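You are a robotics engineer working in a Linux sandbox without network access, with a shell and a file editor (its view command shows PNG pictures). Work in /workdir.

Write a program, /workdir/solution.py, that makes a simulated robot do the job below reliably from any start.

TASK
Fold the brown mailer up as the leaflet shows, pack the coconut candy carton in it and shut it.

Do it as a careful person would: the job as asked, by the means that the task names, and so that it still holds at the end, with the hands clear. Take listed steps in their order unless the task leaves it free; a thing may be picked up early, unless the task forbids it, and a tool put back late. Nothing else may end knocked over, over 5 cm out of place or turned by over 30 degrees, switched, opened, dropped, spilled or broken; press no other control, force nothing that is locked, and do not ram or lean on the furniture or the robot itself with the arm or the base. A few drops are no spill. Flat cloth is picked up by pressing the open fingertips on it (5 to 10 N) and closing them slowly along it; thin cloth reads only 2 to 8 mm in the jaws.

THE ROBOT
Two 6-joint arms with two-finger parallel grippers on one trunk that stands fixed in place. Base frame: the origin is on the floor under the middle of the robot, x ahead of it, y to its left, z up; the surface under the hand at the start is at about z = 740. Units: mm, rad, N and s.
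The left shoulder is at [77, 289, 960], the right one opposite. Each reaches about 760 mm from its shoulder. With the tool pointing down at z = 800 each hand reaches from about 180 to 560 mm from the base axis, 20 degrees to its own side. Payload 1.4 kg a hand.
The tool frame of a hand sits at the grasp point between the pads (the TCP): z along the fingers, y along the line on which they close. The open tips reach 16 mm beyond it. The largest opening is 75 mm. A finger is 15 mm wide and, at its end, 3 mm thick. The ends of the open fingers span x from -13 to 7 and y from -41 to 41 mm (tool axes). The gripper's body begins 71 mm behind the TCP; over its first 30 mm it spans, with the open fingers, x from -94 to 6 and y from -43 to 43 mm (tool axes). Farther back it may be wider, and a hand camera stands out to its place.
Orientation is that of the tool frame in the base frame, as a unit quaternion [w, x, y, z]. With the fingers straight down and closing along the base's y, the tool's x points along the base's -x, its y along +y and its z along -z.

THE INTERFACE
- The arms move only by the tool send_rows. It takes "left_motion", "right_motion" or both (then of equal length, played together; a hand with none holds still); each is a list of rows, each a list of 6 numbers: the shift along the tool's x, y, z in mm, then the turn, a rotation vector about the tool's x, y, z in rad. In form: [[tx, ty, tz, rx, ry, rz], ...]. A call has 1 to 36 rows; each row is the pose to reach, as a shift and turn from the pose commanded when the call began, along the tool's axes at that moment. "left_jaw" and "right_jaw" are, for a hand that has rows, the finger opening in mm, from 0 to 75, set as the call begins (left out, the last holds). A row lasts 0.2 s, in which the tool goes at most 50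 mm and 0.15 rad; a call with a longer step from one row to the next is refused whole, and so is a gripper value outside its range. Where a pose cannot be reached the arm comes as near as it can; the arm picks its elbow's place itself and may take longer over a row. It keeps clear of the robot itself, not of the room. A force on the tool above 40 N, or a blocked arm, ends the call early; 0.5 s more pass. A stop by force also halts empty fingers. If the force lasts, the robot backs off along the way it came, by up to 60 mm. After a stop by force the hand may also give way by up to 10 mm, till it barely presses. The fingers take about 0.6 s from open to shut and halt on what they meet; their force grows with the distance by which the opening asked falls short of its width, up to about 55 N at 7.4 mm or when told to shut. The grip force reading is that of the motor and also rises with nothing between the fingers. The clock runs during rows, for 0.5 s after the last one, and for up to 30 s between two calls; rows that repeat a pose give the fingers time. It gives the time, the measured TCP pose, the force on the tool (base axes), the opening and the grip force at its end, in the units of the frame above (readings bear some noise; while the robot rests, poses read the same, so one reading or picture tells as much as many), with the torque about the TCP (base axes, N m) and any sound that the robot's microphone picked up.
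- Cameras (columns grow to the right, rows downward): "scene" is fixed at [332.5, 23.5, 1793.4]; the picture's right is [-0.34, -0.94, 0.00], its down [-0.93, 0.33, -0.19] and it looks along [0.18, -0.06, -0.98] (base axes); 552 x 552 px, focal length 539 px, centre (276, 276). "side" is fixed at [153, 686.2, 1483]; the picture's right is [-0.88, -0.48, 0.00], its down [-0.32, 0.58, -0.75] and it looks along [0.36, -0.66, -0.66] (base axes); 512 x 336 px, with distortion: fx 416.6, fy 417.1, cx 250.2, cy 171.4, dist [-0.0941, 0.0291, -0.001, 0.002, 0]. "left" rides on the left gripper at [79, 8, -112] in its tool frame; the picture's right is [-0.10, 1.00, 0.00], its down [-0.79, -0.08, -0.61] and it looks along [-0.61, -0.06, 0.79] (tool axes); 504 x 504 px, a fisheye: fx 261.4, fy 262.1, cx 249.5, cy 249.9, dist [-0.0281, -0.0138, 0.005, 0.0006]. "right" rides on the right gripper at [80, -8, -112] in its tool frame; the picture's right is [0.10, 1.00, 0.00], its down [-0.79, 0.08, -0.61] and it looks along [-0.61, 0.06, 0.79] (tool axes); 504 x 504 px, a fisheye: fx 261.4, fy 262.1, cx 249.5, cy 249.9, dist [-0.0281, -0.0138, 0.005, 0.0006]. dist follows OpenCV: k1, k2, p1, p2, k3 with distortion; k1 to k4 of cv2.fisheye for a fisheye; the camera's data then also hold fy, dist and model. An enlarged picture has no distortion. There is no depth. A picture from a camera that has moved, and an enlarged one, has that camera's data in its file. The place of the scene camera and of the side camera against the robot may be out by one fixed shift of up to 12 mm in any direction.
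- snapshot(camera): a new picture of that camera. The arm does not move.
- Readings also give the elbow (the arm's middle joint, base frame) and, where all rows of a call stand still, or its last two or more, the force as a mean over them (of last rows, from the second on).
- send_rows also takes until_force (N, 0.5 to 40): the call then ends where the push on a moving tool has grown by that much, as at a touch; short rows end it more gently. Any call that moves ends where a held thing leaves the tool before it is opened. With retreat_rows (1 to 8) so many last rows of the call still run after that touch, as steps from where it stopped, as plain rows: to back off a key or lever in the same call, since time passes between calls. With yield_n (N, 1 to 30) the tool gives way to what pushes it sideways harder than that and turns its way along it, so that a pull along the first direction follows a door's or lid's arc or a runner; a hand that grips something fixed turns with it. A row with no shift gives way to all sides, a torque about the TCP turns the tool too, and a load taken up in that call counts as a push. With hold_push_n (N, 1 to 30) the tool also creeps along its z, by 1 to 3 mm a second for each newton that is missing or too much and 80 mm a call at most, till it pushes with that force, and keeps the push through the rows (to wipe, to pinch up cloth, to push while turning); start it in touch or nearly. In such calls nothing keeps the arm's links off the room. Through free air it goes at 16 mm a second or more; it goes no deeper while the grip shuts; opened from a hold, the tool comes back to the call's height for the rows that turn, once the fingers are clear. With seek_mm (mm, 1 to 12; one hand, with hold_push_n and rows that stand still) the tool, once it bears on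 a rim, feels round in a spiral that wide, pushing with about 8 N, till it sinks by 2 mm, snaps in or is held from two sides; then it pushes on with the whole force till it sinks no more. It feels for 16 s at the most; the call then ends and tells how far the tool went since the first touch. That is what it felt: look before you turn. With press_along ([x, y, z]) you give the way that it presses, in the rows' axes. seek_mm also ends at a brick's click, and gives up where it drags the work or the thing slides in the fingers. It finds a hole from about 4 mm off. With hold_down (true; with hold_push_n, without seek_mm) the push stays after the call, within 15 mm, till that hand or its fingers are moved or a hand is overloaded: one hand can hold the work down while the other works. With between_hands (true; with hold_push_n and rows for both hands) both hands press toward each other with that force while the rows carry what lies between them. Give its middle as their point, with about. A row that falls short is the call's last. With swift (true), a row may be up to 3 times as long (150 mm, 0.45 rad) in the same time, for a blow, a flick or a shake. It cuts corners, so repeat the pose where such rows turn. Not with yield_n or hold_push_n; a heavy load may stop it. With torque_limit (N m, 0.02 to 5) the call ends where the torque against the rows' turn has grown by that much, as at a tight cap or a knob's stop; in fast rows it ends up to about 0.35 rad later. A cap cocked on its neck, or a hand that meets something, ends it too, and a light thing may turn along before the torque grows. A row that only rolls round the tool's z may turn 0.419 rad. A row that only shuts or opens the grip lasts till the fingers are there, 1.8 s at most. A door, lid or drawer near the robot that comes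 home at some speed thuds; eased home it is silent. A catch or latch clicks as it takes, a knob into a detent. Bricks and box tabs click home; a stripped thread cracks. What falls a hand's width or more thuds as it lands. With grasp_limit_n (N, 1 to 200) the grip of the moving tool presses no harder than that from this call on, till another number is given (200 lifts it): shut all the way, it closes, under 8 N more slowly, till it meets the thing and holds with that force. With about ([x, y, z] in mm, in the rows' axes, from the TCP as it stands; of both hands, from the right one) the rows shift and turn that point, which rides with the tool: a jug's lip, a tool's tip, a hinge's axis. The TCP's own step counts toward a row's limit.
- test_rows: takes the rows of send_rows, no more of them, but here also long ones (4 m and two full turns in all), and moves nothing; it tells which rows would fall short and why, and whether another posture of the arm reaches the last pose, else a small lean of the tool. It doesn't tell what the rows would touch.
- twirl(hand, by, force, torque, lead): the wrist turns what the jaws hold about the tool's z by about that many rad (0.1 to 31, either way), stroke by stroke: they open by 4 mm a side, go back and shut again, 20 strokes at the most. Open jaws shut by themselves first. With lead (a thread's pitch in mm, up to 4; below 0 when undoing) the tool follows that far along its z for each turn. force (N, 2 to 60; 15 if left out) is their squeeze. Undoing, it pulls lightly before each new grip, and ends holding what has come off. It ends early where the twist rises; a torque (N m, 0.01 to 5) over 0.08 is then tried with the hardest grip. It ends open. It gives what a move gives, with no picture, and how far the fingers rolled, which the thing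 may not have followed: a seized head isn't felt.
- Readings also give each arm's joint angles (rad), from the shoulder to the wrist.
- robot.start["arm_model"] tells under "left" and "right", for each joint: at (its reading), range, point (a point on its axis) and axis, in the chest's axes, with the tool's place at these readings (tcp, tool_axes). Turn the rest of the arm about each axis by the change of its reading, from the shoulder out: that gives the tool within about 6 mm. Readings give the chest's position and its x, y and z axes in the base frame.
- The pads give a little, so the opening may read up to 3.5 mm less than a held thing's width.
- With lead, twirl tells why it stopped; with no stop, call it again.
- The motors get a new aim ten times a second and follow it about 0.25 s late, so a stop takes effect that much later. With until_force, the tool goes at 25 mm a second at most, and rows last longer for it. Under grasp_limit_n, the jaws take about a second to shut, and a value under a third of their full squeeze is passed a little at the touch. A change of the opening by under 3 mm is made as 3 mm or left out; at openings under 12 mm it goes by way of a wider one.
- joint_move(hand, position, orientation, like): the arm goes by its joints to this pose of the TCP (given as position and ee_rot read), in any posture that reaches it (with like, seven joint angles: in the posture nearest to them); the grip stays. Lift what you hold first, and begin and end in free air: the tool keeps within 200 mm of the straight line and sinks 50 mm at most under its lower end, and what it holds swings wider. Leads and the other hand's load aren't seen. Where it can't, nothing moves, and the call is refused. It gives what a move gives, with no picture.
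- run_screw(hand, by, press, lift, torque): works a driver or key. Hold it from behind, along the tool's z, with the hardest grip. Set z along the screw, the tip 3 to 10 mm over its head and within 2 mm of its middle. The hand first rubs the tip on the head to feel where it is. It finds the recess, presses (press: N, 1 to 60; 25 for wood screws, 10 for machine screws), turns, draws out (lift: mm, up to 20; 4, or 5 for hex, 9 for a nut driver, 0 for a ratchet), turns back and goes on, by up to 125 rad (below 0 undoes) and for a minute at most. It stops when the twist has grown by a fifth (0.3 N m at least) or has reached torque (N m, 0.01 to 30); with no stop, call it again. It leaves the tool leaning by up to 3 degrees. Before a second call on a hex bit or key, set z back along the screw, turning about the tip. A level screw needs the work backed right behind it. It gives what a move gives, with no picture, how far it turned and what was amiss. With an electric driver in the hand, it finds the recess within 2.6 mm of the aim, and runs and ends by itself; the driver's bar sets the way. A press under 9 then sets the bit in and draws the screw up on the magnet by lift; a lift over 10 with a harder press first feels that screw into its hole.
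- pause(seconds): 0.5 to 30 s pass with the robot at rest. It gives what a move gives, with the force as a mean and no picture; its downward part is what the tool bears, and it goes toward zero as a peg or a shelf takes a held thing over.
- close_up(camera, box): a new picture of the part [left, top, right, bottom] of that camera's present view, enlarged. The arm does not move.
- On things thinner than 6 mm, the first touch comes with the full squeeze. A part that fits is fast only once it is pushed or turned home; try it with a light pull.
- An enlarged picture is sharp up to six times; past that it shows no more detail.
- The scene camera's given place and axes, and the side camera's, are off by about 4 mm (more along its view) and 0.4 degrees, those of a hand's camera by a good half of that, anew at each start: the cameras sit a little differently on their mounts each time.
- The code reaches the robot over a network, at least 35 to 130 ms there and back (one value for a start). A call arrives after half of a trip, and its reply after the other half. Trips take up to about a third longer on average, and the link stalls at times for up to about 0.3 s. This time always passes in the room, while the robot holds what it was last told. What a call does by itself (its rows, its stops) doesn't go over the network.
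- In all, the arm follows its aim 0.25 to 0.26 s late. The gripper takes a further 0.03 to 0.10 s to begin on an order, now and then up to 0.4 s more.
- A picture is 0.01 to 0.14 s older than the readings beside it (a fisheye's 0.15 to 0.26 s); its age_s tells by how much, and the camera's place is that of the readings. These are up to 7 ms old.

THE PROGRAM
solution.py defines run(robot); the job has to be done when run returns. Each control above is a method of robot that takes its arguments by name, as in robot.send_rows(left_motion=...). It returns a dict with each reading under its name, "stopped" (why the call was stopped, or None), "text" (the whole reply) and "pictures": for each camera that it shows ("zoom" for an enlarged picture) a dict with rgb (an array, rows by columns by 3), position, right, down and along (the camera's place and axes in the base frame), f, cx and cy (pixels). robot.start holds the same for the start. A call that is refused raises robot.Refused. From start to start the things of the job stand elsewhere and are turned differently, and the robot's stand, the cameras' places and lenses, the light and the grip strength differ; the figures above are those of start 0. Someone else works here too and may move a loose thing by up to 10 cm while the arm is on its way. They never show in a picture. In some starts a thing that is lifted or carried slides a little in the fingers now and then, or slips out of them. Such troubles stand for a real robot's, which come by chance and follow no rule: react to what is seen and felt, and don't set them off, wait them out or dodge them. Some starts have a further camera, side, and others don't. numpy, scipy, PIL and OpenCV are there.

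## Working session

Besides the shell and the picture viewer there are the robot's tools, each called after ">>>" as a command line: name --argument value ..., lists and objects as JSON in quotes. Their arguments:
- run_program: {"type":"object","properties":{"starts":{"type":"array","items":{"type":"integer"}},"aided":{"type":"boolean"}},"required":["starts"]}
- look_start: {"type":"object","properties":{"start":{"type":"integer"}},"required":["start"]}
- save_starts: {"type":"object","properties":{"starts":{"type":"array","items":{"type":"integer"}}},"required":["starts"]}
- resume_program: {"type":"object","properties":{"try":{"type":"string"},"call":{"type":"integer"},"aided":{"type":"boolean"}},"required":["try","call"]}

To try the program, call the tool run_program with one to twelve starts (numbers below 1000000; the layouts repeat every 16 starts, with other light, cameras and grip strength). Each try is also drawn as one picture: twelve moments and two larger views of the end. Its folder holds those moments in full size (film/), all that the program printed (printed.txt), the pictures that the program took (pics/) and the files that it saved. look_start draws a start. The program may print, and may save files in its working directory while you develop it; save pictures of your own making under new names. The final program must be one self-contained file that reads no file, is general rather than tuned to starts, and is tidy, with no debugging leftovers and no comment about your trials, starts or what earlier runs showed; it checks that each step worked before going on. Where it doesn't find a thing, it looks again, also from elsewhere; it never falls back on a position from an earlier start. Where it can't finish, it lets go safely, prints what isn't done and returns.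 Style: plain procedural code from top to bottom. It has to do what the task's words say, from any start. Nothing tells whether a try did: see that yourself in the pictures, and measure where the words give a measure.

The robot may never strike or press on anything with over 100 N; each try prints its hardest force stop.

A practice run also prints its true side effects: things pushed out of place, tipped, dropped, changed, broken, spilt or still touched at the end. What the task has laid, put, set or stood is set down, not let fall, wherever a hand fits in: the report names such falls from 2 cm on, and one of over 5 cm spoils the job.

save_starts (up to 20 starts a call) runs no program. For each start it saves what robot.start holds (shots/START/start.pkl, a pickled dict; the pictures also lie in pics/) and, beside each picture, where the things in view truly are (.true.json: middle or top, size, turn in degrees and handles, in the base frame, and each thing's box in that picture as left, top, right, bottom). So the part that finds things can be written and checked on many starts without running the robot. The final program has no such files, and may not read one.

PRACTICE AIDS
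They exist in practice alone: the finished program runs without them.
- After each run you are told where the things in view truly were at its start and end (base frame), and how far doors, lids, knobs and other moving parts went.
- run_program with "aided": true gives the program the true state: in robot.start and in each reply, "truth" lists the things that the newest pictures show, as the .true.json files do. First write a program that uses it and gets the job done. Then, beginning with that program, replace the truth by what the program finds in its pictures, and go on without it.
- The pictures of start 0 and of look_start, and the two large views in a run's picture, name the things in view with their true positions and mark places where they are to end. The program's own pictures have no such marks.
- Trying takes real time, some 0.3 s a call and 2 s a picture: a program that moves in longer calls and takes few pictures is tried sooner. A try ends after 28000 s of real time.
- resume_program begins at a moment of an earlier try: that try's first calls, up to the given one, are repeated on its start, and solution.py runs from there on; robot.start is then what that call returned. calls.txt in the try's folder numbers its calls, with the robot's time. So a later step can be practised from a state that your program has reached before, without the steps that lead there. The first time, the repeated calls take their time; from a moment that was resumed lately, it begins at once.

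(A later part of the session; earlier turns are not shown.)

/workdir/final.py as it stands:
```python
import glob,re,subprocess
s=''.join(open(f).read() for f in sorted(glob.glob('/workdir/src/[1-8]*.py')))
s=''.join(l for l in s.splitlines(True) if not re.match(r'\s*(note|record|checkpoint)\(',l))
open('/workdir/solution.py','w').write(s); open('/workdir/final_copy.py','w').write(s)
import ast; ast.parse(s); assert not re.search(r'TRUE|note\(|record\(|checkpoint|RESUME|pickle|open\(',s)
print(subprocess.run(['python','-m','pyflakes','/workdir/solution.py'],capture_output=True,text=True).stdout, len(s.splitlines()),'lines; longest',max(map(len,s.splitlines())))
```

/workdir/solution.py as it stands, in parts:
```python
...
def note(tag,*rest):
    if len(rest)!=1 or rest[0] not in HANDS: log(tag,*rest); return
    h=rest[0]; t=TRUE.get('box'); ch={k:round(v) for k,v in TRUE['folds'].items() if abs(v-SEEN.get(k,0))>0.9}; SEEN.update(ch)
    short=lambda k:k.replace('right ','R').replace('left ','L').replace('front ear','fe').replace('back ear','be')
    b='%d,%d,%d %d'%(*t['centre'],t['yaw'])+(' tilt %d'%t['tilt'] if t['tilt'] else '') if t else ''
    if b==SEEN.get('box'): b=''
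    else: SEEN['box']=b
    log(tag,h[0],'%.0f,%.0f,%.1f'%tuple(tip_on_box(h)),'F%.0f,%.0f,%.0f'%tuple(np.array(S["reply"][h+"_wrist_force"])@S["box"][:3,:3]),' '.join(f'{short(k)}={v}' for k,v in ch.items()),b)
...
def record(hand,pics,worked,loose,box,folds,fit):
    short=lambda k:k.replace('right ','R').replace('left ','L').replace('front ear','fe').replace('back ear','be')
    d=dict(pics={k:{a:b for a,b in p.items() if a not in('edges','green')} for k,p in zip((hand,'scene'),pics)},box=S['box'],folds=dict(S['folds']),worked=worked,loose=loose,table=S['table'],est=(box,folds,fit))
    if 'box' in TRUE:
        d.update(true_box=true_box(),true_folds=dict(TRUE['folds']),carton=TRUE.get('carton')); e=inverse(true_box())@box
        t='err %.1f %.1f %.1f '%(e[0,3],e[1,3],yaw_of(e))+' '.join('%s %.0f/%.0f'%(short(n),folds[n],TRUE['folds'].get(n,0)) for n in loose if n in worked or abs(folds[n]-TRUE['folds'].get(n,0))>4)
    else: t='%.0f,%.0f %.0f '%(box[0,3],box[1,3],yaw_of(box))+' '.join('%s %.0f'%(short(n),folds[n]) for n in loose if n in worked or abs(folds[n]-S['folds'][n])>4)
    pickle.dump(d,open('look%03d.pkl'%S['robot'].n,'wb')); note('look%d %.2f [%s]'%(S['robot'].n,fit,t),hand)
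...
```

```bash
cd /workdir; cut -c1-140 runs/076_start322/log.txt; cat sw.py | head -50
```

```text
## 8 fold_ears ('right',)
grip 2.2 l -46,-54,28.2 F4,-6,-1 tuck=-1 Lbe=-10 back=83 Rbe=-10 front=89 421,27,742 1 tilt 1
look334 0.29 [err -0.5 -0.5 0.3 back 83/82] r 216,-71,157.8 F1,2,1 back=82 417,53,742 -87
behind r 118,86,16.1 F0,7,-3 Rbe=-9 417,53,741 -87
pushed 39 156.1 r 57,41,23.5 F1,-0,-3 back=73 Rbe=147 
held r 59,45,24.1 F1,-0,-3 back=70 Rbe=150 
look345 0.32 [err -0.8 -1.3 0.0 back 71/70 Rbe 89/87] r 216,-73,158.1 F1,3,1 Rbe=87 
behind r 118,-83,25.0 F-1,1,-2  
pushed 37 154.7 r 59,-38,23.0 F3,-2,1 Rfe=155 
held r 60,-38,22.1 F1,-1,1  
look356 0.33 [err -0.7 -0.7 0.3 back 71/70 Rfe 93/90] r 213,-74,160.9 F-1,4,0 Rfe=90 
== s8 call 356 t 581
## 9 fold_ears ('left',)
look361 0.34 [err -0.7 -1.0 0.1 back 71/70] l -215,-69,161.8 F-1,4,0 front=83 
grip 2.3 r 45,-59,30.2 F3,-5,2 front=90 416,53,742 -87
look375 0.32 [err -1.0 -2.3 0.3 back 71/71] l -215,-69,162.7 F-1,-4,-1  448,13,742 -87
behind l -120,88,9.2 F-1,8,-3 Lbe=-6 back=73 447,13,741 -87
pushed 37 152.7 l -60,44,23.5 F-1,1,3 Lbe=149 back=72 
held l -60,45,23.5 F-1,2,2 back=70 
look386 0.33 [err -1.1 -1.3 0.6 back 71/70 Lbe 85/86] l -217,-66,160.8 F-1,4,1 Lbe=86 
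behind l -119,-84,22.3 F1,4,-4  
pushed 34 155.5 l -61,-40,22.9 F-2,1,0 Lfe=160 
held l -61,-41,22.8 F-1,1,0 Lfe=161 
look398 0.35 [err -1.3 -0.1 0.4 back 71/70 Lfe 93/93] l -216,-65,159.2 F-0,4,0 Lfe=93 
== s9 call 398 t 644
## 10 stand_side ('left',)
look402 0.35 [err -1.7 -0.7 0.3 back 71/70 Lfe 91/93 Lbe 85/86 Louter 1/0] l -215,-67,159.3 F2,-4,-2  
tilted r 53,-55,36.3 F-4,4,-2 Router=6 449,7,752 -88 tilt 6
under l -196,1,13.3 F-3,4,-4 Linner=4 Ltop=4 Louter=9 Router=1 452,8,742 -88
held l -82,0,99.6 F-2,-5,0 Lbe=89 Linner=6 Ltop=6 Louter=90 452,8,741 -88
look417 0.32 [err -1.6 -0.5 0.1 back 71/70 Louter 49/48] l -218,-67,158.0 F-2,4,0 Lbe=86 Linner=1 Ltop=1 Louter=48 
== s10 call 417 t 674
## 11 stand_side ('right',)
look422 0.31 [err -0.8 0.3 0.2 back 71/70] r 216,-69,160.8 F0,4,0 front=84 Rfe=77 451,7,741 -87
grip 2.3 l -46,-61,29.1 F-2,-6,2 back=71 front=90 449,6,742 -87
look434 0.31 [err -1.3 -1.0 0.8 back 73/71 lid -5/-1] r 213,-70,159.4 F1,5,0  416,50,742 -88
look438 0.33 [err -1.0 -0.6 0.8 back 73/71 Rfe 79/77 Rbe 90/86 Router 2/0] r 213,-71,158.7 F0,4,0  
behind r 117,-27,23.4 F-1,4,-2  
pushed 37 159.2 r 57,-40,25.9 F1,-0,2 Rfe=157 
held r 57,-40,26.3 F2,-0,1 Rfe=158 
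look450 0.33 [err -0.4 -1.1 0.7 back 73/71 Rfe 97/94] r 215,-73,160.0 F-1,2,1 Rfe=94 
tilted l -53,-56,37.8 F1,3,-2 front=89 417,54,754 -87 tilt 7
under r 195,1,14.3 F3,1,-1 Router=10 Rtop=5 front=90 Rinner=4 417,52,742 -87
held r 81,2,100.7 F3,-5,1 Router=91 Rbe=91 Rtop=9 Rinner=7 417,52,741 -87
look464 0.32 [err -1.4 -0.6 0.1 back 73/71 Rfe 102/94 Router 50/49] r 216,-72,157.1 F1,4,-0 Router=49 Rbe=87 Rtop=1 Rinner=1 417,52,742 -87
== s11 call 464 t 743
from dry2 import *
import dry2,dev
H=np.full((200,280),999.0); WHO=np.full((200,280),'',object)
_s=dry2.send
def send2(c,j=None,**o):
    who=caller()
    for h in c:
        for q in paths[h]:
            P=np.vstack(list(arm_points(h,q,S['reply'][h+'_finger_gap']).values()))
            i=np.clip((P[:,0]/5).astype(int),0,199); k=np.clip(((P[:,1]+700)/5).astype(int),0,279); z=P[:,2]-S['table']
            o_=np.argsort(-z); i,k,z=i[o_],k[o_],z[o_]; m=z<H[i,k]; H[i[m],k[m]]=z[m]; WHO[i[m],k[m]]=who.split('<')[0] if not who.startswith(('settle','inspect')) else who
    import io,contextlib
    with contextlib.redirect_stdout(io.StringIO()): _s(c,j,**o)
dev.send=send2
S['edge']=200;S['box']=blank_goal()
for step,*a in [(loosen_front,),(fold_back,),(fold_front,),(fold_ears,'right'),(fold_ears,'left'),(stand_side,'left'),(stand_side,'right'),(lock_side,'right'),(lock_side,'left'),(pack_carton,),(fold_tuck,),(fold_wing,'right'),(fold_wing,'left'),(shut_lid,),(step_aside,*HANDS)]: step(*a)
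pickle.dump((H,WHO),open('sw.pkl','wb'))
for x in range(500,700,20):
    row=[]
    for y in range(-460,460,40):
        b=H[x//5:x//5+4,(y+700)//5:(y+700)//5+8]; row.append('%3d'%b.min() if b.min()<160 else '  .')
    print(x,' '.join(row))
print('   ',' '.join('%3d'%(y//10) for y in range(-460,460,40)))
for x0,y0 in((580,-300),(540,-300),(600,-200),(600,-100),(580,-340),(540,-380),(580,260)):
    b=H[x0//5:x0//5+8,(y0+700)//5:(y0+700)//5+8]; i,k=np.unravel_index(b.argmin(),b.shape); print(x0,y0,round(b.min()),WHO[x0//5+i,(y0+700)//5+k])
```

```bash
cd /workdir; python final.py; cp solution.py final_077.py; python -m pyflakes solution.py; wc -l solution.py; grep -c "note(\|record(\|pickle\|open(" solution.py
```

```text
 1980 lines; longest 157
1980 solution.py
0
python3.13: No module named pyflakes
```

>>> run_program --starts '[353,354,356,358,359,360,362,364,366,367]'

```text
start 353: the program ran to its end; ended at 970 s after 670 calls; force stops 0; side effects: none; picture: runs/077_start353/film.png
truly, at the start (base frame, mm): brown mailer middle [432.0, 208.0, 741.0], turned -57.0 degrees; coconut candy carton middle [576.0, -78.0, 756.0], turned 2.0 degrees; brown mailer inside top [435.0, 210.0, 743.0], turned -57.0 degrees; brown mailer left front ear middle [296.0, 258.0, 741.0], turned to -0.0 degrees (shut 90.0, open 0.0); brown mailer left wall top middle [348.0, 338.0, 741.0], turned to 0.0 degrees (shut 90.0, open 0.0); brown mailer left outer wall middle [366.0, 311.0, 741.0], turned to -0.0 degrees (shut 90.0, open 0.0); brown mailer left inner wall middle [331.0, 365.0, 741.0], turned to 0.0 degrees (shut 90.0, open 0.0); brown mailer front wall middle [358.0, 160.0, 741.0], turned to 0.0 degrees (shut 90.0, open 0.0); cross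 pin middle [611.0, -354.0, 754.0], turned -90.0 degrees; brown mailer left back ear middle [442.0, 352.0, 741.0], turned to 0.0 degrees (shut 90.0, open 0.0); cross pin middle [611.0, -318.0, 754.0], turned -90.0 degrees; cross pin middle [611.0, -282.0, 754.0], turned -90.0 degrees; pin rest middle [610.0, -300.0, 749.0], turned -90.0 degrees; brown mailer back wall middle [506.0, 256.0, 741.0], turned to -0.0 degrees (shut 90.0, open 0.0); cross pin middle [611.0, -246.0, 754.0], turned -90.0 degrees; brown mailer right front ear middle [422.0, 63.0, 741.0], turned to -0.0 degrees (shut 90.0, open 0.0)
truly, at the end (base frame, mm): brown mailer middle [441.0, -30.0, 741.0], turned -89.0 degrees; coconut candy carton middle [438.0, -37.0, 759.0], turned 91.0 degrees; brown mailer right wall top middle [443.0, -121.0, 799.0], turned to 92.9 degrees (shut 90.0, open 0.0); brown mailer right front ear middle [410.0, -121.0, 769.0], turned to 89.5 degrees (shut 90.0, open 0.0); brown mailer right outer wall middle [443.0, -124.0, 771.0], turned to 89.5 degrees (shut 90.0, open 0.0); brown mailer right inner wall middle [443.0, -117.0, 771.0], turned to 86.4 degrees (shut 90.0, open 0.0); cross pin middle [611.0, -354.0, 754.0], turned -90.0 degrees; brown mailer right lid wing middle [443.0, -109.0, 776.0], turned to 99.0 degrees (shut 90.0, open 0.0); cross pin middle [611.0, -318.0, 754.0], turned -90.0 degrees; brown mailer right back ear middle [475.0, -120.0, 769.0], turned to 89.5 degrees (shut 90.0, open 0.0); cross pin middle [611.0, -282.0, 754.0], turned -90.0 degrees; cross pin middle [611.0, -246.0, 754.0], turned -90.0 degrees; pin rest middle [610.0, -300.0, 749.0], turned -90.0 degrees; brown mailer left wall top middle [439.0, 60.0, 799.0], turned to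 93.5 degrees (shut 90.0, open 0.0); brown mailer left front ear middle [406.0, 59.0, 769.0], turned to 89.5 degrees (shut 90.0, open 0.0); brown mailer left outer wall middle [439.0, 63.0, 771.0], turned to 89.5 degrees (shut 90.0, open 0.0)
truly, parts that move: brown mailer left front ear turns from 90 (shut) to 0 (open) degrees: -0 at the start, -27.6 to 156.7 on the way, 89.5 at the end; brown mailer left wall top turns from 90 (shut) to 0 (open) degrees: 0 at the start, 0 to 99.5 on the way, 93.5 at the end; brown mailer left outer wall turns from 90 (shut) to 0 (open) degrees: -0 at the start, -0.2 to 90.5 on the way, 89.5 at the end; brown mailer left inner wall turns from 90 (shut) to 0 (open) degrees: 0 at the start, 0 to 100.5 on the way, 85.8 at the end; brown mailer front wall turns from 90 (shut) to 0 (open) degrees: 0 at the start, 0 to 146.3 on the way, 89.4 at the end; brown mailer left back ear turns from 90 (shut) to 0 (open) degrees: 0 at the start, -22.2 to 152 on the way, 89.5 at the end; brown mailer back wall turns from 90 (shut) to 0 (open) degrees: -0 at the start, -0.3 to 144.3 on the way, 90.8 at the end; brown mailer right front ear turns from 90 (shut) to 0 (open) degrees: -0 at the start, -27.6 to 158.7 on the way, 89.5 at the end
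done: the mailer is folded, packed and shut

start 354: the program ran to its end; ended at 988 s after 672 calls; force stops 0; side effects: none; picture: runs/077_start354/film.png
truly, at the start (base frame, mm): brown mailer middle [447.0, 73.0, 741.0], turned -14.0 degrees; coconut candy carton middle [507.0, -212.0, 756.0], turned -21.0 degrees; brown mailer inside top [447.0, 77.0, 743.0], turned -14.0 degrees; brown mailer left back ear middle [354.0, 185.0, 741.0], turned to 0.0 degrees (shut 90.0, open 0.0); brown mailer left outer wall middle [328.0, 102.0, 741.0], turned to -0.0 degrees (shut 90.0, open 0.0); brown mailer left lid wing middle [388.0, 268.0, 741.0], turned to 0.0 degrees (shut 90.0, open 0.0); brown mailer left wall top middle [296.0, 110.0, 741.0], turned to -0.0 degrees (shut 90.0, open 0.0); brown mailer left inner wall middle [265.0, 118.0, 741.0], turned to -0.0 degrees (shut 90.0, open 0.0); brown mailer back wall middle [468.0, 159.0, 741.0], turned to -0.0 degrees (shut 90.0, open 0.0); brown mailer lid middle [488.0, 243.0, 741.0], turned to -0.0 degrees (shut 90.0, open 0.0); brown mailer left front ear middle [313.0, 17.0, 741.0], turned to -0.0 degrees (shut 90.0, open 0.0); brown mailer tuck flap middle [508.0, 323.0, 741.0], turned to -0.0 degrees (shut 90.0, open 0.0); brown mailer front wall middle [426.0, -12.0, 741.0], turned to 0.0 degrees (shut 90.0, open 0.0); brown mailer right back ear middle [580.0, 130.0, 741.0], turned to 0.0 degrees (shut 90.0, open 0.0); brown mailer right lid wing middle [589.0, 219.0, 741.0], turned to 0.0 degrees (shut 90.0, open 0.0); brown mailer right outer wall middle [566.0, 44.0, 741.0], turned to -0.0 degrees (shut 90.0, open 0.0)
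truly, at the end (base frame, mm): brown mailer middle [446.0, -27.0, 741.0], turned -85.0 degrees; coconut candy carton middle [444.0, -24.0, 759.0], turned 93.0 degrees; brown mailer inside top [450.0, -27.0, 743.0], turned -85.0 degrees; brown mailer right wall top middle [453.0, -117.0, 800.0], turned to 86.7 degrees (shut 90.0, open 0.0); brown mailer right front ear middle [420.0, -120.0, 769.0], turned to 89.5 degrees (shut 90.0, open 0.0); cross pin middle [611.0, -382.0, 754.0], turned -90.0 degrees; cross pin middle [611.0, -418.0, 754.0], turned -90.0 degrees; brown mailer right outer wall middle [454.0, -120.0, 771.0], turned to 89.5 degrees (shut 90.0, open 0.0); cross pin middle [611.0, -346.0, 754.0], turned -90.0 degrees; cross pin middle [611.0, -454.0, 754.0], turned -90.0 degrees; brown mailer right inner wall middle [453.0, -113.0, 771.0], turned to 92.6 degrees (shut 90.0, open 0.0); brown mailer right lid wing middle [453.0, -106.0, 776.0], turned to 98.8 degrees (shut 90.0, open 0.0); pin rest middle [610.0, -400.0, 749.0], turned -90.0 degrees; brown mailer right back ear middle [486.0, -114.0, 769.0], turned to 89.5 degrees (shut 90.0, open 0.0); brown mailer front wall middle [387.0, -32.0, 770.0], turned to 89.4 degrees (shut 90.0, open 0.0); brown mailer tuck flap middle [390.0, -32.0, 769.0], turned to 88.0 degrees (shut 90.0, open 0.0)
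truly, parts that move: brown mailer left back ear turns from 90 (shut) to 0 (open) degrees: 0 at the start, -19.2 to 155.3 on the way, 89.5 at the end; brown mailer left outer wall turns from 90 (shut) to 0 (open) degrees: -0 at the start, -0 to 90.5 on the way, 89.5 at the end; brown mailer left lid wing turns from 90 (shut) to 0 (open) degrees: 0 at the start, 0 to 172 on the way, 98.6 at the end; brown mailer left wall top turns from 90 (shut) to 0 (open) degrees: -0 at the start, -0 to 98.4 on the way, 93.9 at the end; brown mailer left inner wall turns from 90 (shut) to 0 (open) degrees: -0 at the start, -0 to 98.4 on the way, 85.4 at the end; brown mailer back wall turns from 90 (shut) to 0 (open) degrees: -0 at the start, -0.3 to 143.3 on the way, 90.8 at the end; brown mailer lid turns from 90 (shut) to 0 (open) degrees: -0 at the start, -36.1 to 91.5 on the way, 91.5 at the end; brown mailer left front ear turns from 90 (shut) to 0 (open) degrees: -0 at the start, -22 to 160.5 on the way, 89.5 at the end
done: the mailer is folded, packed and shut

start 356: the program ran to its end; ended at 1396 s after 888 calls; force stops 0; side effects: none; picture: runs/077_start356/film.png
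truly, at the start (base frame, mm): brown mailer middle [486.0, 28.0, 741.0], turned 13.0 degrees; coconut candy carton middle [567.0, -205.0, 756.0], turned -117.0 degrees; brown mailer inside top [485.0, 32.0, 743.0], turned 13.0 degrees; brown mailer left back ear middle [353.0, 85.0, 741.0], turned to 0.0 degrees (shut 90.0, open 0.0); brown mailer left lid wing middle [344.0, 175.0, 741.0], turned to 0.0 degrees (shut 90.0, open 0.0); brown mailer left wall top middle [335.0, -8.0, 741.0], turned to 0.0 degrees (shut 90.0, open 0.0); brown mailer left outer wall middle [367.0, -1.0, 741.0], turned to -0.0 degrees (shut 90.0, open 0.0); brown mailer left inner wall middle [304.0, -16.0, 741.0], turned to 0.0 degrees (shut 90.0, open 0.0); brown mailer back wall middle [465.0, 114.0, 741.0], turned to -0.0 degrees (shut 90.0, open 0.0); brown mailer lid middle [445.0, 198.0, 741.0], turned to -0.0 degrees (shut 90.0, open 0.0); brown mailer tuck flap middle [426.0, 278.0, 741.0], turned to -0.0 degrees (shut 90.0, open 0.0); brown mailer left front ear middle [393.0, -83.0, 741.0], turned to -0.0 degrees (shut 90.0, open 0.0); brown mailer front wall middle [506.0, -57.0, 741.0], turned to 0.0 degrees (shut 90.0, open 0.0); brown mailer right lid wing middle [545.0, 223.0, 741.0], turned to 0.0 degrees (shut 90.0, open 0.0); brown mailer right back ear middle [579.0, 139.0, 741.0], turned to 0.0 degrees (shut 90.0, open 0.0); brown mailer right outer wall middle [605.0, 57.0, 741.0], turned to -0.0 degrees (shut 90.0, open 0.0)
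truly, at the end (base frame, mm): brown mailer middle [405.0, -14.0, 742.0], turned -1.0 degrees; coconut candy carton middle [359.0, -433.0, 756.0], turned 179.0 degrees; brown mailer inside top [405.0, -10.0, 743.0], turned -1.0 degrees; brown mailer tuck flap middle [407.0, 243.0, 742.0], turned to -0.0 degrees (shut 90.0, open 0.0); brown mailer left lid wing middle [303.0, 163.0, 742.0], turned to 0.0 degrees (shut 90.0, open 0.0); cross pin middle [561.0, -404.0, 754.0], turned -90.0 degrees; cross pin middle [561.0, -368.0, 754.0], turned -90.0 degrees; cross pin middle [561.0, -332.0, 754.0], turned -90.0 degrees; brown mailer lid middle [407.0, 161.0, 742.0], turned to 0.0 degrees (shut 90.0, open 0.0); cross pin middle [561.0, -296.0, 754.0], turned -90.0 degrees; pin rest middle [560.0, -350.0, 749.0], turned -90.0 degrees; brown mailer left front ear middle [288.0, -100.0, 742.0], turned to 0.0 degrees (shut 90.0, open 0.0); brown mailer front wall middle [404.0, -102.0, 742.0], turned to -0.0 degrees (shut 90.0, open 0.0); brown mailer left back ear middle [290.0, 74.0, 742.0], turned to 0.0 degrees (shut 90.0, open 0.0); brown mailer right lid wing middle [510.0, 161.0, 742.0], turned to 0.0 degrees (shut 90.0, open 0.0); brown mailer back wall middle [406.0, 74.0, 741.0], turned to -0.0 degrees (shut 90.0, open 0.0)
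truly, parts that move: brown mailer left back ear turns from 90 (shut) to 0 (open) degrees: 0 at the start, 0 to 0 on the way, 0 at the end; brown mailer left lid wing turns from 90 (shut) to 0 (open) degrees: 0 at the start, 0 to 0 on the way, 0 at the end; brown mailer left wall top turns from 90 (shut) to 0 (open) degrees: 0 at the start, 0 to 0 on the way, -0 at the end; brown mailer left outer wall turns from 90 (shut) to 0 (open) degrees: -0 at the start, -0 to -0 on the way, 0 at the end; brown mailer left inner wall turns from 90 (shut) to 0 (open) degrees: 0 at the start, 0 to 0 on the way, -0 at the end; brown mailer back wall turns from 90 (shut) to 0 (open) degrees: -0 at the start, -0 to -0 on the way, -0 at the end; brown mailer lid turns from 90 (shut) to 0 (open) degrees: -0 at the start, -0 to -0 on the way, 0 at the end; brown mailer tuck flap turns from 90 (shut) to 0 (open) degrees: -0 at the start, -0 to -0 on the way, -0 at the end
setback: the arms could not be calibrated
setback: the arms could not be calibrated
setback: the arms could not be calibrated
setback: the arms could not be calibrated
stopped: the arms could not be calibrated
not done: measure its place, lift the front wall, fold the back wall up, fold the front wall up, fold the right ears in, fold the left ears in, stand the left wall up, stand the right wall up, lock the right wall, lock the left wall, pack the carton, fold the tuck, fold the right wing, fold the left wing, shut the lid

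start 358: the program ran to its end; ended at 946 s after 615 calls; force stops 0; side effects: none; picture: runs/077_start358/film.png
truly, at the start (base frame, mm): brown mailer middle [319.0, 108.0, 741.0], turned -55.0 degrees; coconut candy carton middle [356.0, -225.0, 756.0], turned -119.0 degrees; brown mailer inside top [323.0, 110.0, 743.0], turned -55.0 degrees; brown mailer back wall middle [392.0, 158.0, 741.0], turned to -0.0 degrees (shut 90.0, open 0.0); brown mailer left back ear middle [325.0, 253.0, 741.0], turned to 0.0 degrees (shut 90.0, open 0.0); brown mailer left outer wall middle [250.0, 209.0, 741.0], turned to -0.0 degrees (shut 90.0, open 0.0); brown mailer lid middle [463.0, 207.0, 741.0], turned to -0.0 degrees (shut 90.0, open 0.0); brown mailer left lid wing middle [405.0, 293.0, 741.0], turned to 0.0 degrees (shut 90.0, open 0.0); brown mailer right front ear middle [314.0, -37.0, 741.0], turned to -0.0 degrees (shut 90.0, open 0.0); brown mailer left wall top middle [231.0, 235.0, 741.0], turned to 0.0 degrees (shut 90.0, open 0.0); brown mailer right back ear middle [457.0, 62.0, 741.0], turned to 0.0 degrees (shut 90.0, open 0.0); brown mailer front wall middle [247.0, 58.0, 741.0], turned to 0.0 degrees (shut 90.0, open 0.0); brown mailer left inner wall middle [213.0, 262.0, 741.0], turned to 0.0 degrees (shut 90.0, open 0.0); brown mailer left front ear middle [182.0, 154.0, 741.0], turned to -0.0 degrees (shut 90.0, open 0.0); brown mailer right outer wall middle [389.0, 7.0, 741.0], turned to -0.0 degrees (shut 90.0, open 0.0); brown mailer right lid wing middle [523.0, 123.0, 741.0], turned to 0.0 degrees (shut 90.0, open 0.0)
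truly, at the end (base frame, mm): brown mailer middle [433.0, -2.0, 741.0], turned -88.0 degrees; coconut candy carton middle [315.0, -358.0, 756.0], turned -178.0 degrees; brown mailer inside top [437.0, -2.0, 743.0], turned -88.0 degrees; cross pin middle [511.0, -382.0, 754.0], turned -90.0 degrees; cross pin middle [511.0, -418.0, 754.0], turned -90.0 degrees; cross pin middle [511.0, -346.0, 754.0], turned -90.0 degrees; cross pin middle [511.0, -454.0, 754.0], turned -90.0 degrees; pin rest middle [510.0, -400.0, 749.0], turned -90.0 degrees; brown mailer right front ear middle [402.0, -93.0, 770.0], turned to 89.5 degrees (shut 90.0, open 0.0); brown mailer right wall top middle [436.0, -92.0, 799.0], turned to 93.6 degrees (shut 90.0, open 0.0); brown mailer right lid wing middle [496.0, -104.0, 858.0], turned to 1.4 degrees (shut 90.0, open 0.0); press spindle middle [615.0, -445.0, 788.0], turned 0.0 degrees; brown mailer left lid wing middle [491.0, 103.0, 858.0], turned to -1.5 degrees (shut 90.0, open 0.0); brown mailer left wall top middle [430.0, 88.0, 799.0], turned to 93.7 degrees (shut 90.0, open 0.0); brown mailer left front ear middle [397.0, 87.0, 770.0], turned to 89.5 degrees (shut 90.0, open 0.0); brown mailer right outer wall middle [436.0, -96.0, 771.0], turned to 89.5 degrees (shut 90.0, open 0.0)
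truly, parts that move: brown mailer back wall turns from 90 (shut) to 0 (open) degrees: -0 at the start, -0.3 to 144.6 on the way, 89.4 at the end; brown mailer left back ear turns from 90 (shut) to 0 (open) degrees: 0 at the start, -23.1 to 145.6 on the way, 89.5 at the end; brown mailer left outer wall turns from 90 (shut) to 0 (open) degrees: -0 at the start, -0 to 90.5 on the way, 89.5 at the end; brown mailer lid turns from 90 (shut) to 0 (open) degrees: -0 at the start, -6.3 to 9.9 on the way, -0.5 at the end; brown mailer left lid wing turns from 90 (shut) to 0 (open) degrees: 0 at the start, -1.5 to 0 on the way, -1.5 at the end; brown mailer right front ear turns from 90 (shut) to 0 (open) degrees: -0 at the start, -26.3 to 153.9 on the way, 89.5 at the end; brown mailer left wall top turns from 90 (shut) to 0 (open) degrees: 0 at the start, 0 to 99.2 on the way, 93.7 at the end; brown mailer right back ear turns from 90 (shut) to 0 (open) degrees: 0 at the start, -23.1 to 148.4 on the way, 89.5 at the end
setback: a move ended early: out of reach
setback: the carton was not found
setback: the carton was not found
setback: the carton was not found
stopped: the carton was not found
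not done: pack the carton, fold the tuck, fold the right wing, fold the left wing, shut the lid

start 359: the program ran to its end; ended at 1056 s after 693 calls; force stops 0; side effects: none; picture: runs/077_start359/film.png
truly, at the start (base frame, mm): brown mailer middle [473.0, 204.0, 741.0], turned -88.0 degrees; coconut candy carton middle [409.0, -76.0, 756.0], turned -88.0 degrees; brown mailer inside top [477.0, 204.0, 743.0], turned -88.0 degrees; brown mailer left front ear middle [382.0, 316.0, 741.0], turned to -0.0 degrees (shut 90.0, open 0.0); brown mailer front wall middle [386.0, 200.0, 741.0], turned to 0.0 degrees (shut 90.0, open 0.0); brown mailer left outer wall middle [468.0, 326.0, 741.0], turned to -0.0 degrees (shut 90.0, open 0.0); cross pin middle [611.0, -354.0, 754.0], turned -90.0 degrees; brown mailer left wall top middle [467.0, 359.0, 741.0], turned to 0.0 degrees (shut 90.0, open 0.0); brown mailer right front ear middle [392.0, 84.0, 741.0], turned to -0.0 degrees (shut 90.0, open 0.0); cross pin middle [611.0, -318.0, 754.0], turned -90.0 degrees; brown mailer left inner wall middle [466.0, 390.0, 741.0], turned to 0.0 degrees (shut 90.0, open 0.0); cross pin middle [611.0, -282.0, 754.0], turned -90.0 degrees; pin rest middle [610.0, -300.0, 749.0], turned -90.0 degrees; brown mailer right outer wall middle [478.0, 82.0, 741.0], turned to -0.0 degrees (shut 90.0, open 0.0); cross pin middle [611.0, -246.0, 754.0], turned -90.0 degrees; brown mailer left back ear middle [555.0, 323.0, 741.0], turned to 0.0 degrees (shut 90.0, open 0.0)
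truly, at the end (base frame, mm): brown mailer middle [432.0, -35.0, 741.0], turned -91.0 degrees; coconut candy carton middle [431.0, -40.0, 759.0], turned -91.0 degrees; brown mailer right wall top middle [430.0, -125.0, 799.0], turned to 94.2 degrees (shut 90.0, open 0.0); brown mailer right front ear middle [397.0, -125.0, 769.0], turned to 89.5 degrees (shut 90.0, open 0.0); brown mailer right outer wall middle [430.0, -129.0, 771.0], turned to 89.5 degrees (shut 90.0, open 0.0); brown mailer right inner wall middle [431.0, -122.0, 770.0], turned to 85.1 degrees (shut 90.0, open 0.0); brown mailer right lid wing middle [431.0, -115.0, 776.0], turned to 96.9 degrees (shut 90.0, open 0.0); brown mailer right back ear middle [463.0, -126.0, 769.0], turned to 89.5 degrees (shut 90.0, open 0.0); cross pin middle [611.0, -354.0, 754.0], turned -90.0 degrees; cross pin middle [611.0, -318.0, 754.0], turned -90.0 degrees; cross pin middle [611.0, -282.0, 754.0], turned -90.0 degrees; brown mailer left wall top middle [434.0, 55.0, 799.0], turned to 93.6 degrees (shut 90.0, open 0.0); brown mailer left front ear middle [401.0, 56.0, 769.0], turned to 89.5 degrees (shut 90.0, open 0.0); cross pin middle [611.0, -246.0, 754.0], turned -90.0 degrees; brown mailer left outer wall middle [434.0, 58.0, 771.0], turned to 89.5 degrees (shut 90.0, open 0.0); pin rest middle [610.0, -300.0, 749.0], turned -90.0 degrees
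truly, parts that move: brown mailer left front ear turns from 90 (shut) to 0 (open) degrees: -0 at the start, -24.6 to 157.4 on the way, 89.5 at the end; brown mailer front wall turns from 90 (shut) to 0 (open) degrees: 0 at the start, -0.1 to 145.2 on the way, 89.4 at the end; brown mailer left outer wall turns from 90 (shut) to 0 (open) degrees: -0 at the start, -0.7 to 90.5 on the way, 89.5 at the end; brown mailer left wall top turns from 90 (shut) to 0 (open) degrees: 0 at the start, 0 to 98.9 on the way, 93.6 at the end; brown mailer right front ear turns from 90 (shut) to 0 (open) degrees: -0 at the start, -24.6 to 158.9 on the way, 89.5 at the end; brown mailer left inner wall turns from 90 (shut) to 0 (open) degrees: 0 at the start, 0 to 98.4 on the way, 85.7 at the end; brown mailer right outer wall turns from 90 (shut) to 0 (open) degrees: -0 at the start, -0 to 90.5 on the way, 89.5 at the end; brown mailer left back ear turns from 90 (shut) to 0 (open) degrees: 0 at the start, -21.8 to 148.5 on the way, 89.5 at the end
done: the mailer is folded, packed and shut

start 360: the program ran to its end; ended at 1064 s after 699 calls; force stops 0; side effects: none; picture: runs/077_start360/film.png
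truly, at the start (base frame, mm): brown mailer middle [402.0, 228.0, 741.0], turned -104.0 degrees; coconut candy carton middle [464.0, -8.0, 756.0], turned -40.0 degrees; brown mailer inside top [406.0, 227.0, 743.0], turned -104.0 degrees; brown mailer left front ear middle [347.0, 362.0, 741.0], turned to -0.0 degrees (shut 90.0, open 0.0); brown mailer left outer wall middle [433.0, 347.0, 741.0], turned to -0.0 degrees (shut 90.0, open 0.0); brown mailer left wall top middle [441.0, 378.0, 741.0], turned to 0.0 degrees (shut 90.0, open 0.0); brown mailer left inner wall middle [449.0, 409.0, 741.0], turned to 0.0 degrees (shut 90.0, open 0.0); brown mailer front wall middle [317.0, 250.0, 741.0], turned to 0.0 degrees (shut 90.0, open 0.0); brown mailer left back ear middle [515.0, 319.0, 741.0], turned to 0.0 degrees (shut 90.0, open 0.0); brown mailer back wall middle [487.0, 206.0, 741.0], turned to -0.0 degrees (shut 90.0, open 0.0); cross pin middle [561.0, -304.0, 754.0], turned -90.0 degrees; brown mailer right front ear middle [289.0, 137.0, 741.0], turned to -0.0 degrees (shut 90.0, open 0.0); cross pin middle [561.0, -268.0, 754.0], turned -90.0 degrees; cross pin middle [561.0, -232.0, 754.0], turned -90.0 degrees; brown mailer right outer wall middle [371.0, 109.0, 741.0], turned to -0.0 degrees (shut 90.0, open 0.0); brown mailer left lid wing middle [598.0, 284.0, 741.0], turned to 0.0 degrees (shut 90.0, open 0.0)
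truly, at the end (base frame, mm): brown mailer middle [434.0, -46.0, 741.0], turned -88.0 degrees; coconut candy carton middle [431.0, -56.0, 759.0], turned -89.0 degrees; brown mailer inside top [438.0, -46.0, 743.0], turned -88.0 degrees; brown mailer right wall top middle [437.0, -137.0, 799.0], turned to 93.2 degrees (shut 90.0, open 0.0); brown mailer right front ear middle [404.0, -138.0, 769.0], turned to 89.5 degrees (shut 90.0, open 0.0); cross pin middle [561.0, -304.0, 754.0], turned -90.0 degrees; brown mailer right outer wall middle [437.0, -140.0, 771.0], turned to 89.5 degrees (shut 90.0, open 0.0); brown mailer right inner wall middle [437.0, -133.0, 771.0], turned to 86.1 degrees (shut 90.0, open 0.0); cross pin middle [561.0, -268.0, 754.0], turned -90.0 degrees; brown mailer right lid wing middle [437.0, -125.0, 776.0], turned to 99.5 degrees (shut 90.0, open 0.0); brown mailer right back ear middle [469.0, -135.0, 769.0], turned to 89.5 degrees (shut 90.0, open 0.0); cross pin middle [561.0, -232.0, 754.0], turned -90.0 degrees; pin rest middle [560.0, -250.0, 749.0], turned -90.0 degrees; cross pin middle [561.0, -196.0, 754.0], turned -90.0 degrees; brown mailer front wall middle [374.0, -49.0, 770.0], turned to 89.4 degrees (shut 90.0, open 0.0); brown mailer left wall top middle [430.0, 44.0, 799.0], turned to 93.7 degrees (shut 90.0, open 0.0)
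truly, parts that move: brown mailer left front ear turns from 90 (shut) to 0 (open) degrees: -0 at the start, -24.3 to 158.2 on the way, 89.5 at the end; brown mailer left outer wall turns from 90 (shut) to 0 (open) degrees: -0 at the start, -0 to 90.5 on the way, 89.5 at the end; brown mailer left wall top turns from 90 (shut) to 0 (open) degrees: 0 at the start, 0 to 98.4 on the way, 93.7 at the end; brown mailer left inner wall turns from 90 (shut) to 0 (open) degrees: 0 at the start, 0 to 98.7 on the way, 85.6 at the end; brown mailer front wall turns from 90 (shut) to 0 (open) degrees: 0 at the start, 0 to 145.1 on the way, 89.4 at the end; brown mailer left back ear turns from 90 (shut) to 0 (open) degrees: 0 at the start, -22.7 to 146.5 on the way, 89.5 at the end; brown mailer back wall turns from 90 (shut) to 0 (open) degrees: -0 at the start, -0.3 to 144.5 on the way, 90.8 at the end; brown mailer right front ear turns from 90 (shut) to 0 (open) degrees: -0 at the start, -24.3 to 158.2 on the way, 89.5 at the end
done: the mailer is folded, packed and shut

start 362: the program ran to its end; ended at 1045 s after 688 calls; force stops 0; side effects: none; picture: runs/077_start362/film.png
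truly, at the start (base frame, mm): brown mailer middle [442.0, 178.0, 741.0], turned -78.0 degrees; coconut candy carton middle [654.0, -92.0, 756.0], turned 102.0 degrees; brown mailer inside top [446.0, 179.0, 743.0], turned -78.0 degrees; brown mailer left front ear middle [334.0, 274.0, 741.0], turned to -0.0 degrees (shut 90.0, open 0.0); brown mailer left outer wall middle [418.0, 298.0, 741.0], turned to -0.0 degrees (shut 90.0, open 0.0); brown mailer left wall top middle [411.0, 329.0, 741.0], turned to 0.0 degrees (shut 90.0, open 0.0); brown mailer front wall middle [356.0, 160.0, 741.0], turned to 0.0 degrees (shut 90.0, open 0.0); brown mailer left inner wall middle [405.0, 361.0, 741.0], turned to 0.0 degrees (shut 90.0, open 0.0); brown mailer left back ear middle [504.0, 309.0, 741.0], turned to 0.0 degrees (shut 90.0, open 0.0); brown mailer back wall middle [529.0, 196.0, 741.0], turned to -0.0 degrees (shut 90.0, open 0.0); brown mailer right front ear middle [381.0, 47.0, 741.0], turned to -0.0 degrees (shut 90.0, open 0.0); brown mailer right outer wall middle [467.0, 58.0, 741.0], turned to -0.0 degrees (shut 90.0, open 0.0); brown mailer left lid wing middle [594.0, 314.0, 741.0], turned to 0.0 degrees (shut 90.0, open 0.0); brown mailer right wall top middle [474.0, 26.0, 741.0], turned to 0.0 degrees (shut 90.0, open 0.0); cross pin middle [561.0, -304.0, 754.0], turned -90.0 degrees; brown mailer lid middle [613.0, 213.0, 741.0], turned to -0.0 degrees (shut 90.0, open 0.0)
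truly, at the end (base frame, mm): brown mailer middle [432.0, -39.0, 741.0], turned -90.0 degrees; coconut candy carton middle [432.0, -39.0, 759.0], turned 89.0 degrees; brown mailer right wall top middle [433.0, -129.0, 800.0], turned to 88.9 degrees (shut 90.0, open 0.0); cross pin middle [561.0, -304.0, 754.0], turned -90.0 degrees; brown mailer right outer wall middle [433.0, -132.0, 771.0], turned to 89.5 degrees (shut 90.0, open 0.0); cross pin middle [561.0, -268.0, 754.0], turned -90.0 degrees; brown mailer right inner wall middle [433.0, -125.0, 771.0], turned to 90.4 degrees (shut 90.0, open 0.0); brown mailer right lid wing middle [433.0, -117.0, 776.0], turned to 99.4 degrees (shut 90.0, open 0.0); cross pin middle [561.0, -232.0, 754.0], turned -90.0 degrees; brown mailer right back ear middle [465.0, -129.0, 769.0], turned to 89.5 degrees (shut 90.0, open 0.0); pin rest middle [560.0, -250.0, 749.0], turned -90.0 degrees; cross pin middle [561.0, -196.0, 754.0], turned -90.0 degrees; brown mailer left wall top middle [432.0, 51.0, 799.0], turned to 93.9 degrees (shut 90.0, open 0.0); brown mailer left front ear middle [399.0, 51.0, 769.0], turned to 89.5 degrees (shut 90.0, open 0.0); brown mailer left outer wall middle [432.0, 55.0, 771.0], turned to 89.5 degrees (shut 90.0, open 0.0); brown mailer front wall middle [373.0, -39.0, 770.0], turned to 89.4 degrees (shut 90.0, open 0.0)
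truly, parts that move: brown mailer left front ear turns from 90 (shut) to 0 (open) degrees: -0 at the start, -25.6 to 158 on the way, 89.5 at the end; brown mailer left outer wall turns from 90 (shut) to 0 (open) degrees: -0 at the start, -0 to 90.5 on the way, 89.5 at the end; brown mailer left wall top turns from 90 (shut) to 0 (open) degrees: 0 at the start, 0 to 98.5 on the way, 93.9 at the end; brown mailer front wall turns from 90 (shut) to 0 (open) degrees: 0 at the start, 0 to 145.6 on the way, 89.4 at the end; brown mailer left inner wall turns from 90 (shut) to 0 (open) degrees: 0 at the start, 0 to 97.3 on the way, 85.3 at the end; brown mailer left back ear turns from 90 (shut) to 0 (open) degrees: 0 at the start, -20.7 to 149.4 on the way, 89.5 at the end; brown mailer back wall turns from 90 (shut) to 0 (open) degrees: -0 at the start, -0.3 to 143.8 on the way, 90.8 at the end; brown mailer right front ear turns from 90 (shut) to 0 (open) degrees: -0 at the start, -25.6 to 164.8 on the way, 89.5 at the end
done: the mailer is folded, packed and shut

start 364: the program ran to its end; ended at 1071 s after 721 calls; force stops 0; side effects: none; picture: runs/077_start364/film.png
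truly, at the start (base frame, mm): brown mailer middle [287.0, 41.0, 741.0], turned -82.0 degrees; coconut candy carton middle [444.0, -179.0, 756.0], turned 9.0 degrees; brown mailer inside top [291.0, 42.0, 743.0], turned -82.0 degrees; brown mailer left back ear middle [357.0, 168.0, 741.0], turned to 0.0 degrees (shut 90.0, open 0.0); brown mailer left lid wing middle [447.0, 168.0, 741.0], turned to 0.0 degrees (shut 90.0, open 0.0); brown mailer left outer wall middle [270.0, 163.0, 741.0], turned to -0.0 degrees (shut 90.0, open 0.0); brown mailer left wall top middle [266.0, 195.0, 741.0], turned to 0.0 degrees (shut 90.0, open 0.0); brown mailer back wall middle [374.0, 53.0, 741.0], turned to -0.0 degrees (shut 90.0, open 0.0); brown mailer left inner wall middle [261.0, 226.0, 741.0], turned to 0.0 degrees (shut 90.0, open 0.0); brown mailer lid middle [460.0, 65.0, 741.0], turned to -0.0 degrees (shut 90.0, open 0.0); brown mailer right inner wall middle [312.0, -143.0, 741.0], turned to 0.0 degrees (shut 90.0, open 0.0); brown mailer right wall top middle [308.0, -112.0, 741.0], turned to 0.0 degrees (shut 90.0, open 0.0); brown mailer left front ear middle [185.0, 145.0, 741.0], turned to -0.0 degrees (shut 90.0, open 0.0); brown mailer right outer wall middle [303.0, -80.0, 741.0], turned to -0.0 degrees (shut 90.0, open 0.0); brown mailer right front ear middle [217.0, -85.0, 741.0], turned to -0.0 degrees (shut 90.0, open 0.0); brown mailer right back ear middle [388.0, -62.0, 741.0], turned to 0.0 degrees (shut 90.0, open 0.0)
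truly, at the end (base frame, mm): brown mailer middle [439.0, -32.0, 741.0], turned -89.0 degrees; coconut candy carton middle [435.0, -32.0, 759.0], turned 91.0 degrees; brown mailer inside top [443.0, -32.0, 743.0], turned -89.0 degrees; cross pin middle [511.0, -382.0, 754.0], turned -90.0 degrees; cross pin middle [511.0, -418.0, 754.0], turned -90.0 degrees; cross pin middle [511.0, -346.0, 754.0], turned -90.0 degrees; cross pin middle [511.0, -454.0, 754.0], turned -90.0 degrees; pin rest middle [510.0, -400.0, 749.0], turned -90.0 degrees; brown mailer right wall top middle [440.0, -122.0, 800.0], turned to 90.2 degrees (shut 90.0, open 0.0); brown mailer right front ear middle [407.0, -122.0, 769.0], turned to 89.5 degrees (shut 90.0, open 0.0); brown mailer right outer wall middle [440.0, -125.0, 771.0], turned to 89.5 degrees (shut 90.0, open 0.0); brown mailer right inner wall middle [440.0, -118.0, 771.0], turned to 89.1 degrees (shut 90.0, open 0.0); press spindle middle [615.0, -445.0, 788.0], turned 0.0 degrees; brown mailer right lid wing middle [440.0, -110.0, 776.0], turned to 99.2 degrees (shut 90.0, open 0.0); brown mailer right back ear middle [473.0, -121.0, 769.0], turned to 89.5 degrees (shut 90.0, open 0.0); wooden plunger middle [620.0, -355.0, 775.0], turned 0.0 degrees
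truly, parts that move: brown mailer left back ear turns from 90 (shut) to 0 (open) degrees: 0 at the start, -20.5 to 151.7 on the way, 89.5 at the end; brown mailer left lid wing turns from 90 (shut) to 0 (open) degrees: 0 at the start, -0.6 to 172 on the way, 99.4 at the end; brown mailer left outer wall turns from 90 (shut) to 0 (open) degrees: -0 at the start, -0 to 90.5 on the way, 89.5 at the end; brown mailer left wall top turns from 90 (shut) to 0 (open) degrees: 0 at the start, 0 to 99.3 on the way, 91.2 at the end; brown mailer back wall turns from 90 (shut) to 0 (open) degrees: -0 at the start, -0.3 to 143.7 on the way, 90.8 at the end; brown mailer left inner wall turns from 90 (shut) to 0 (open) degrees: 0 at the start, 0 to 104.7 on the way, 88.1 at the end; brown mailer lid turns from 90 (shut) to 0 (open) degrees: -0 at the start, -34.7 to 91.5 on the way, 91.5 at the end; brown mailer right inner wall turns from 90 (shut) to 0 (open) degrees: 0 at the start, 0 to 110.3 on the way, 89.1 at the end
setback: the right inner wall would not stay in its slots
done: the mailer is folded, packed and shut

start 366: the program ran to its end; ended at 1368 s after 961 calls; force stops 0; side effects: none; picture: runs/077_start366/film.png
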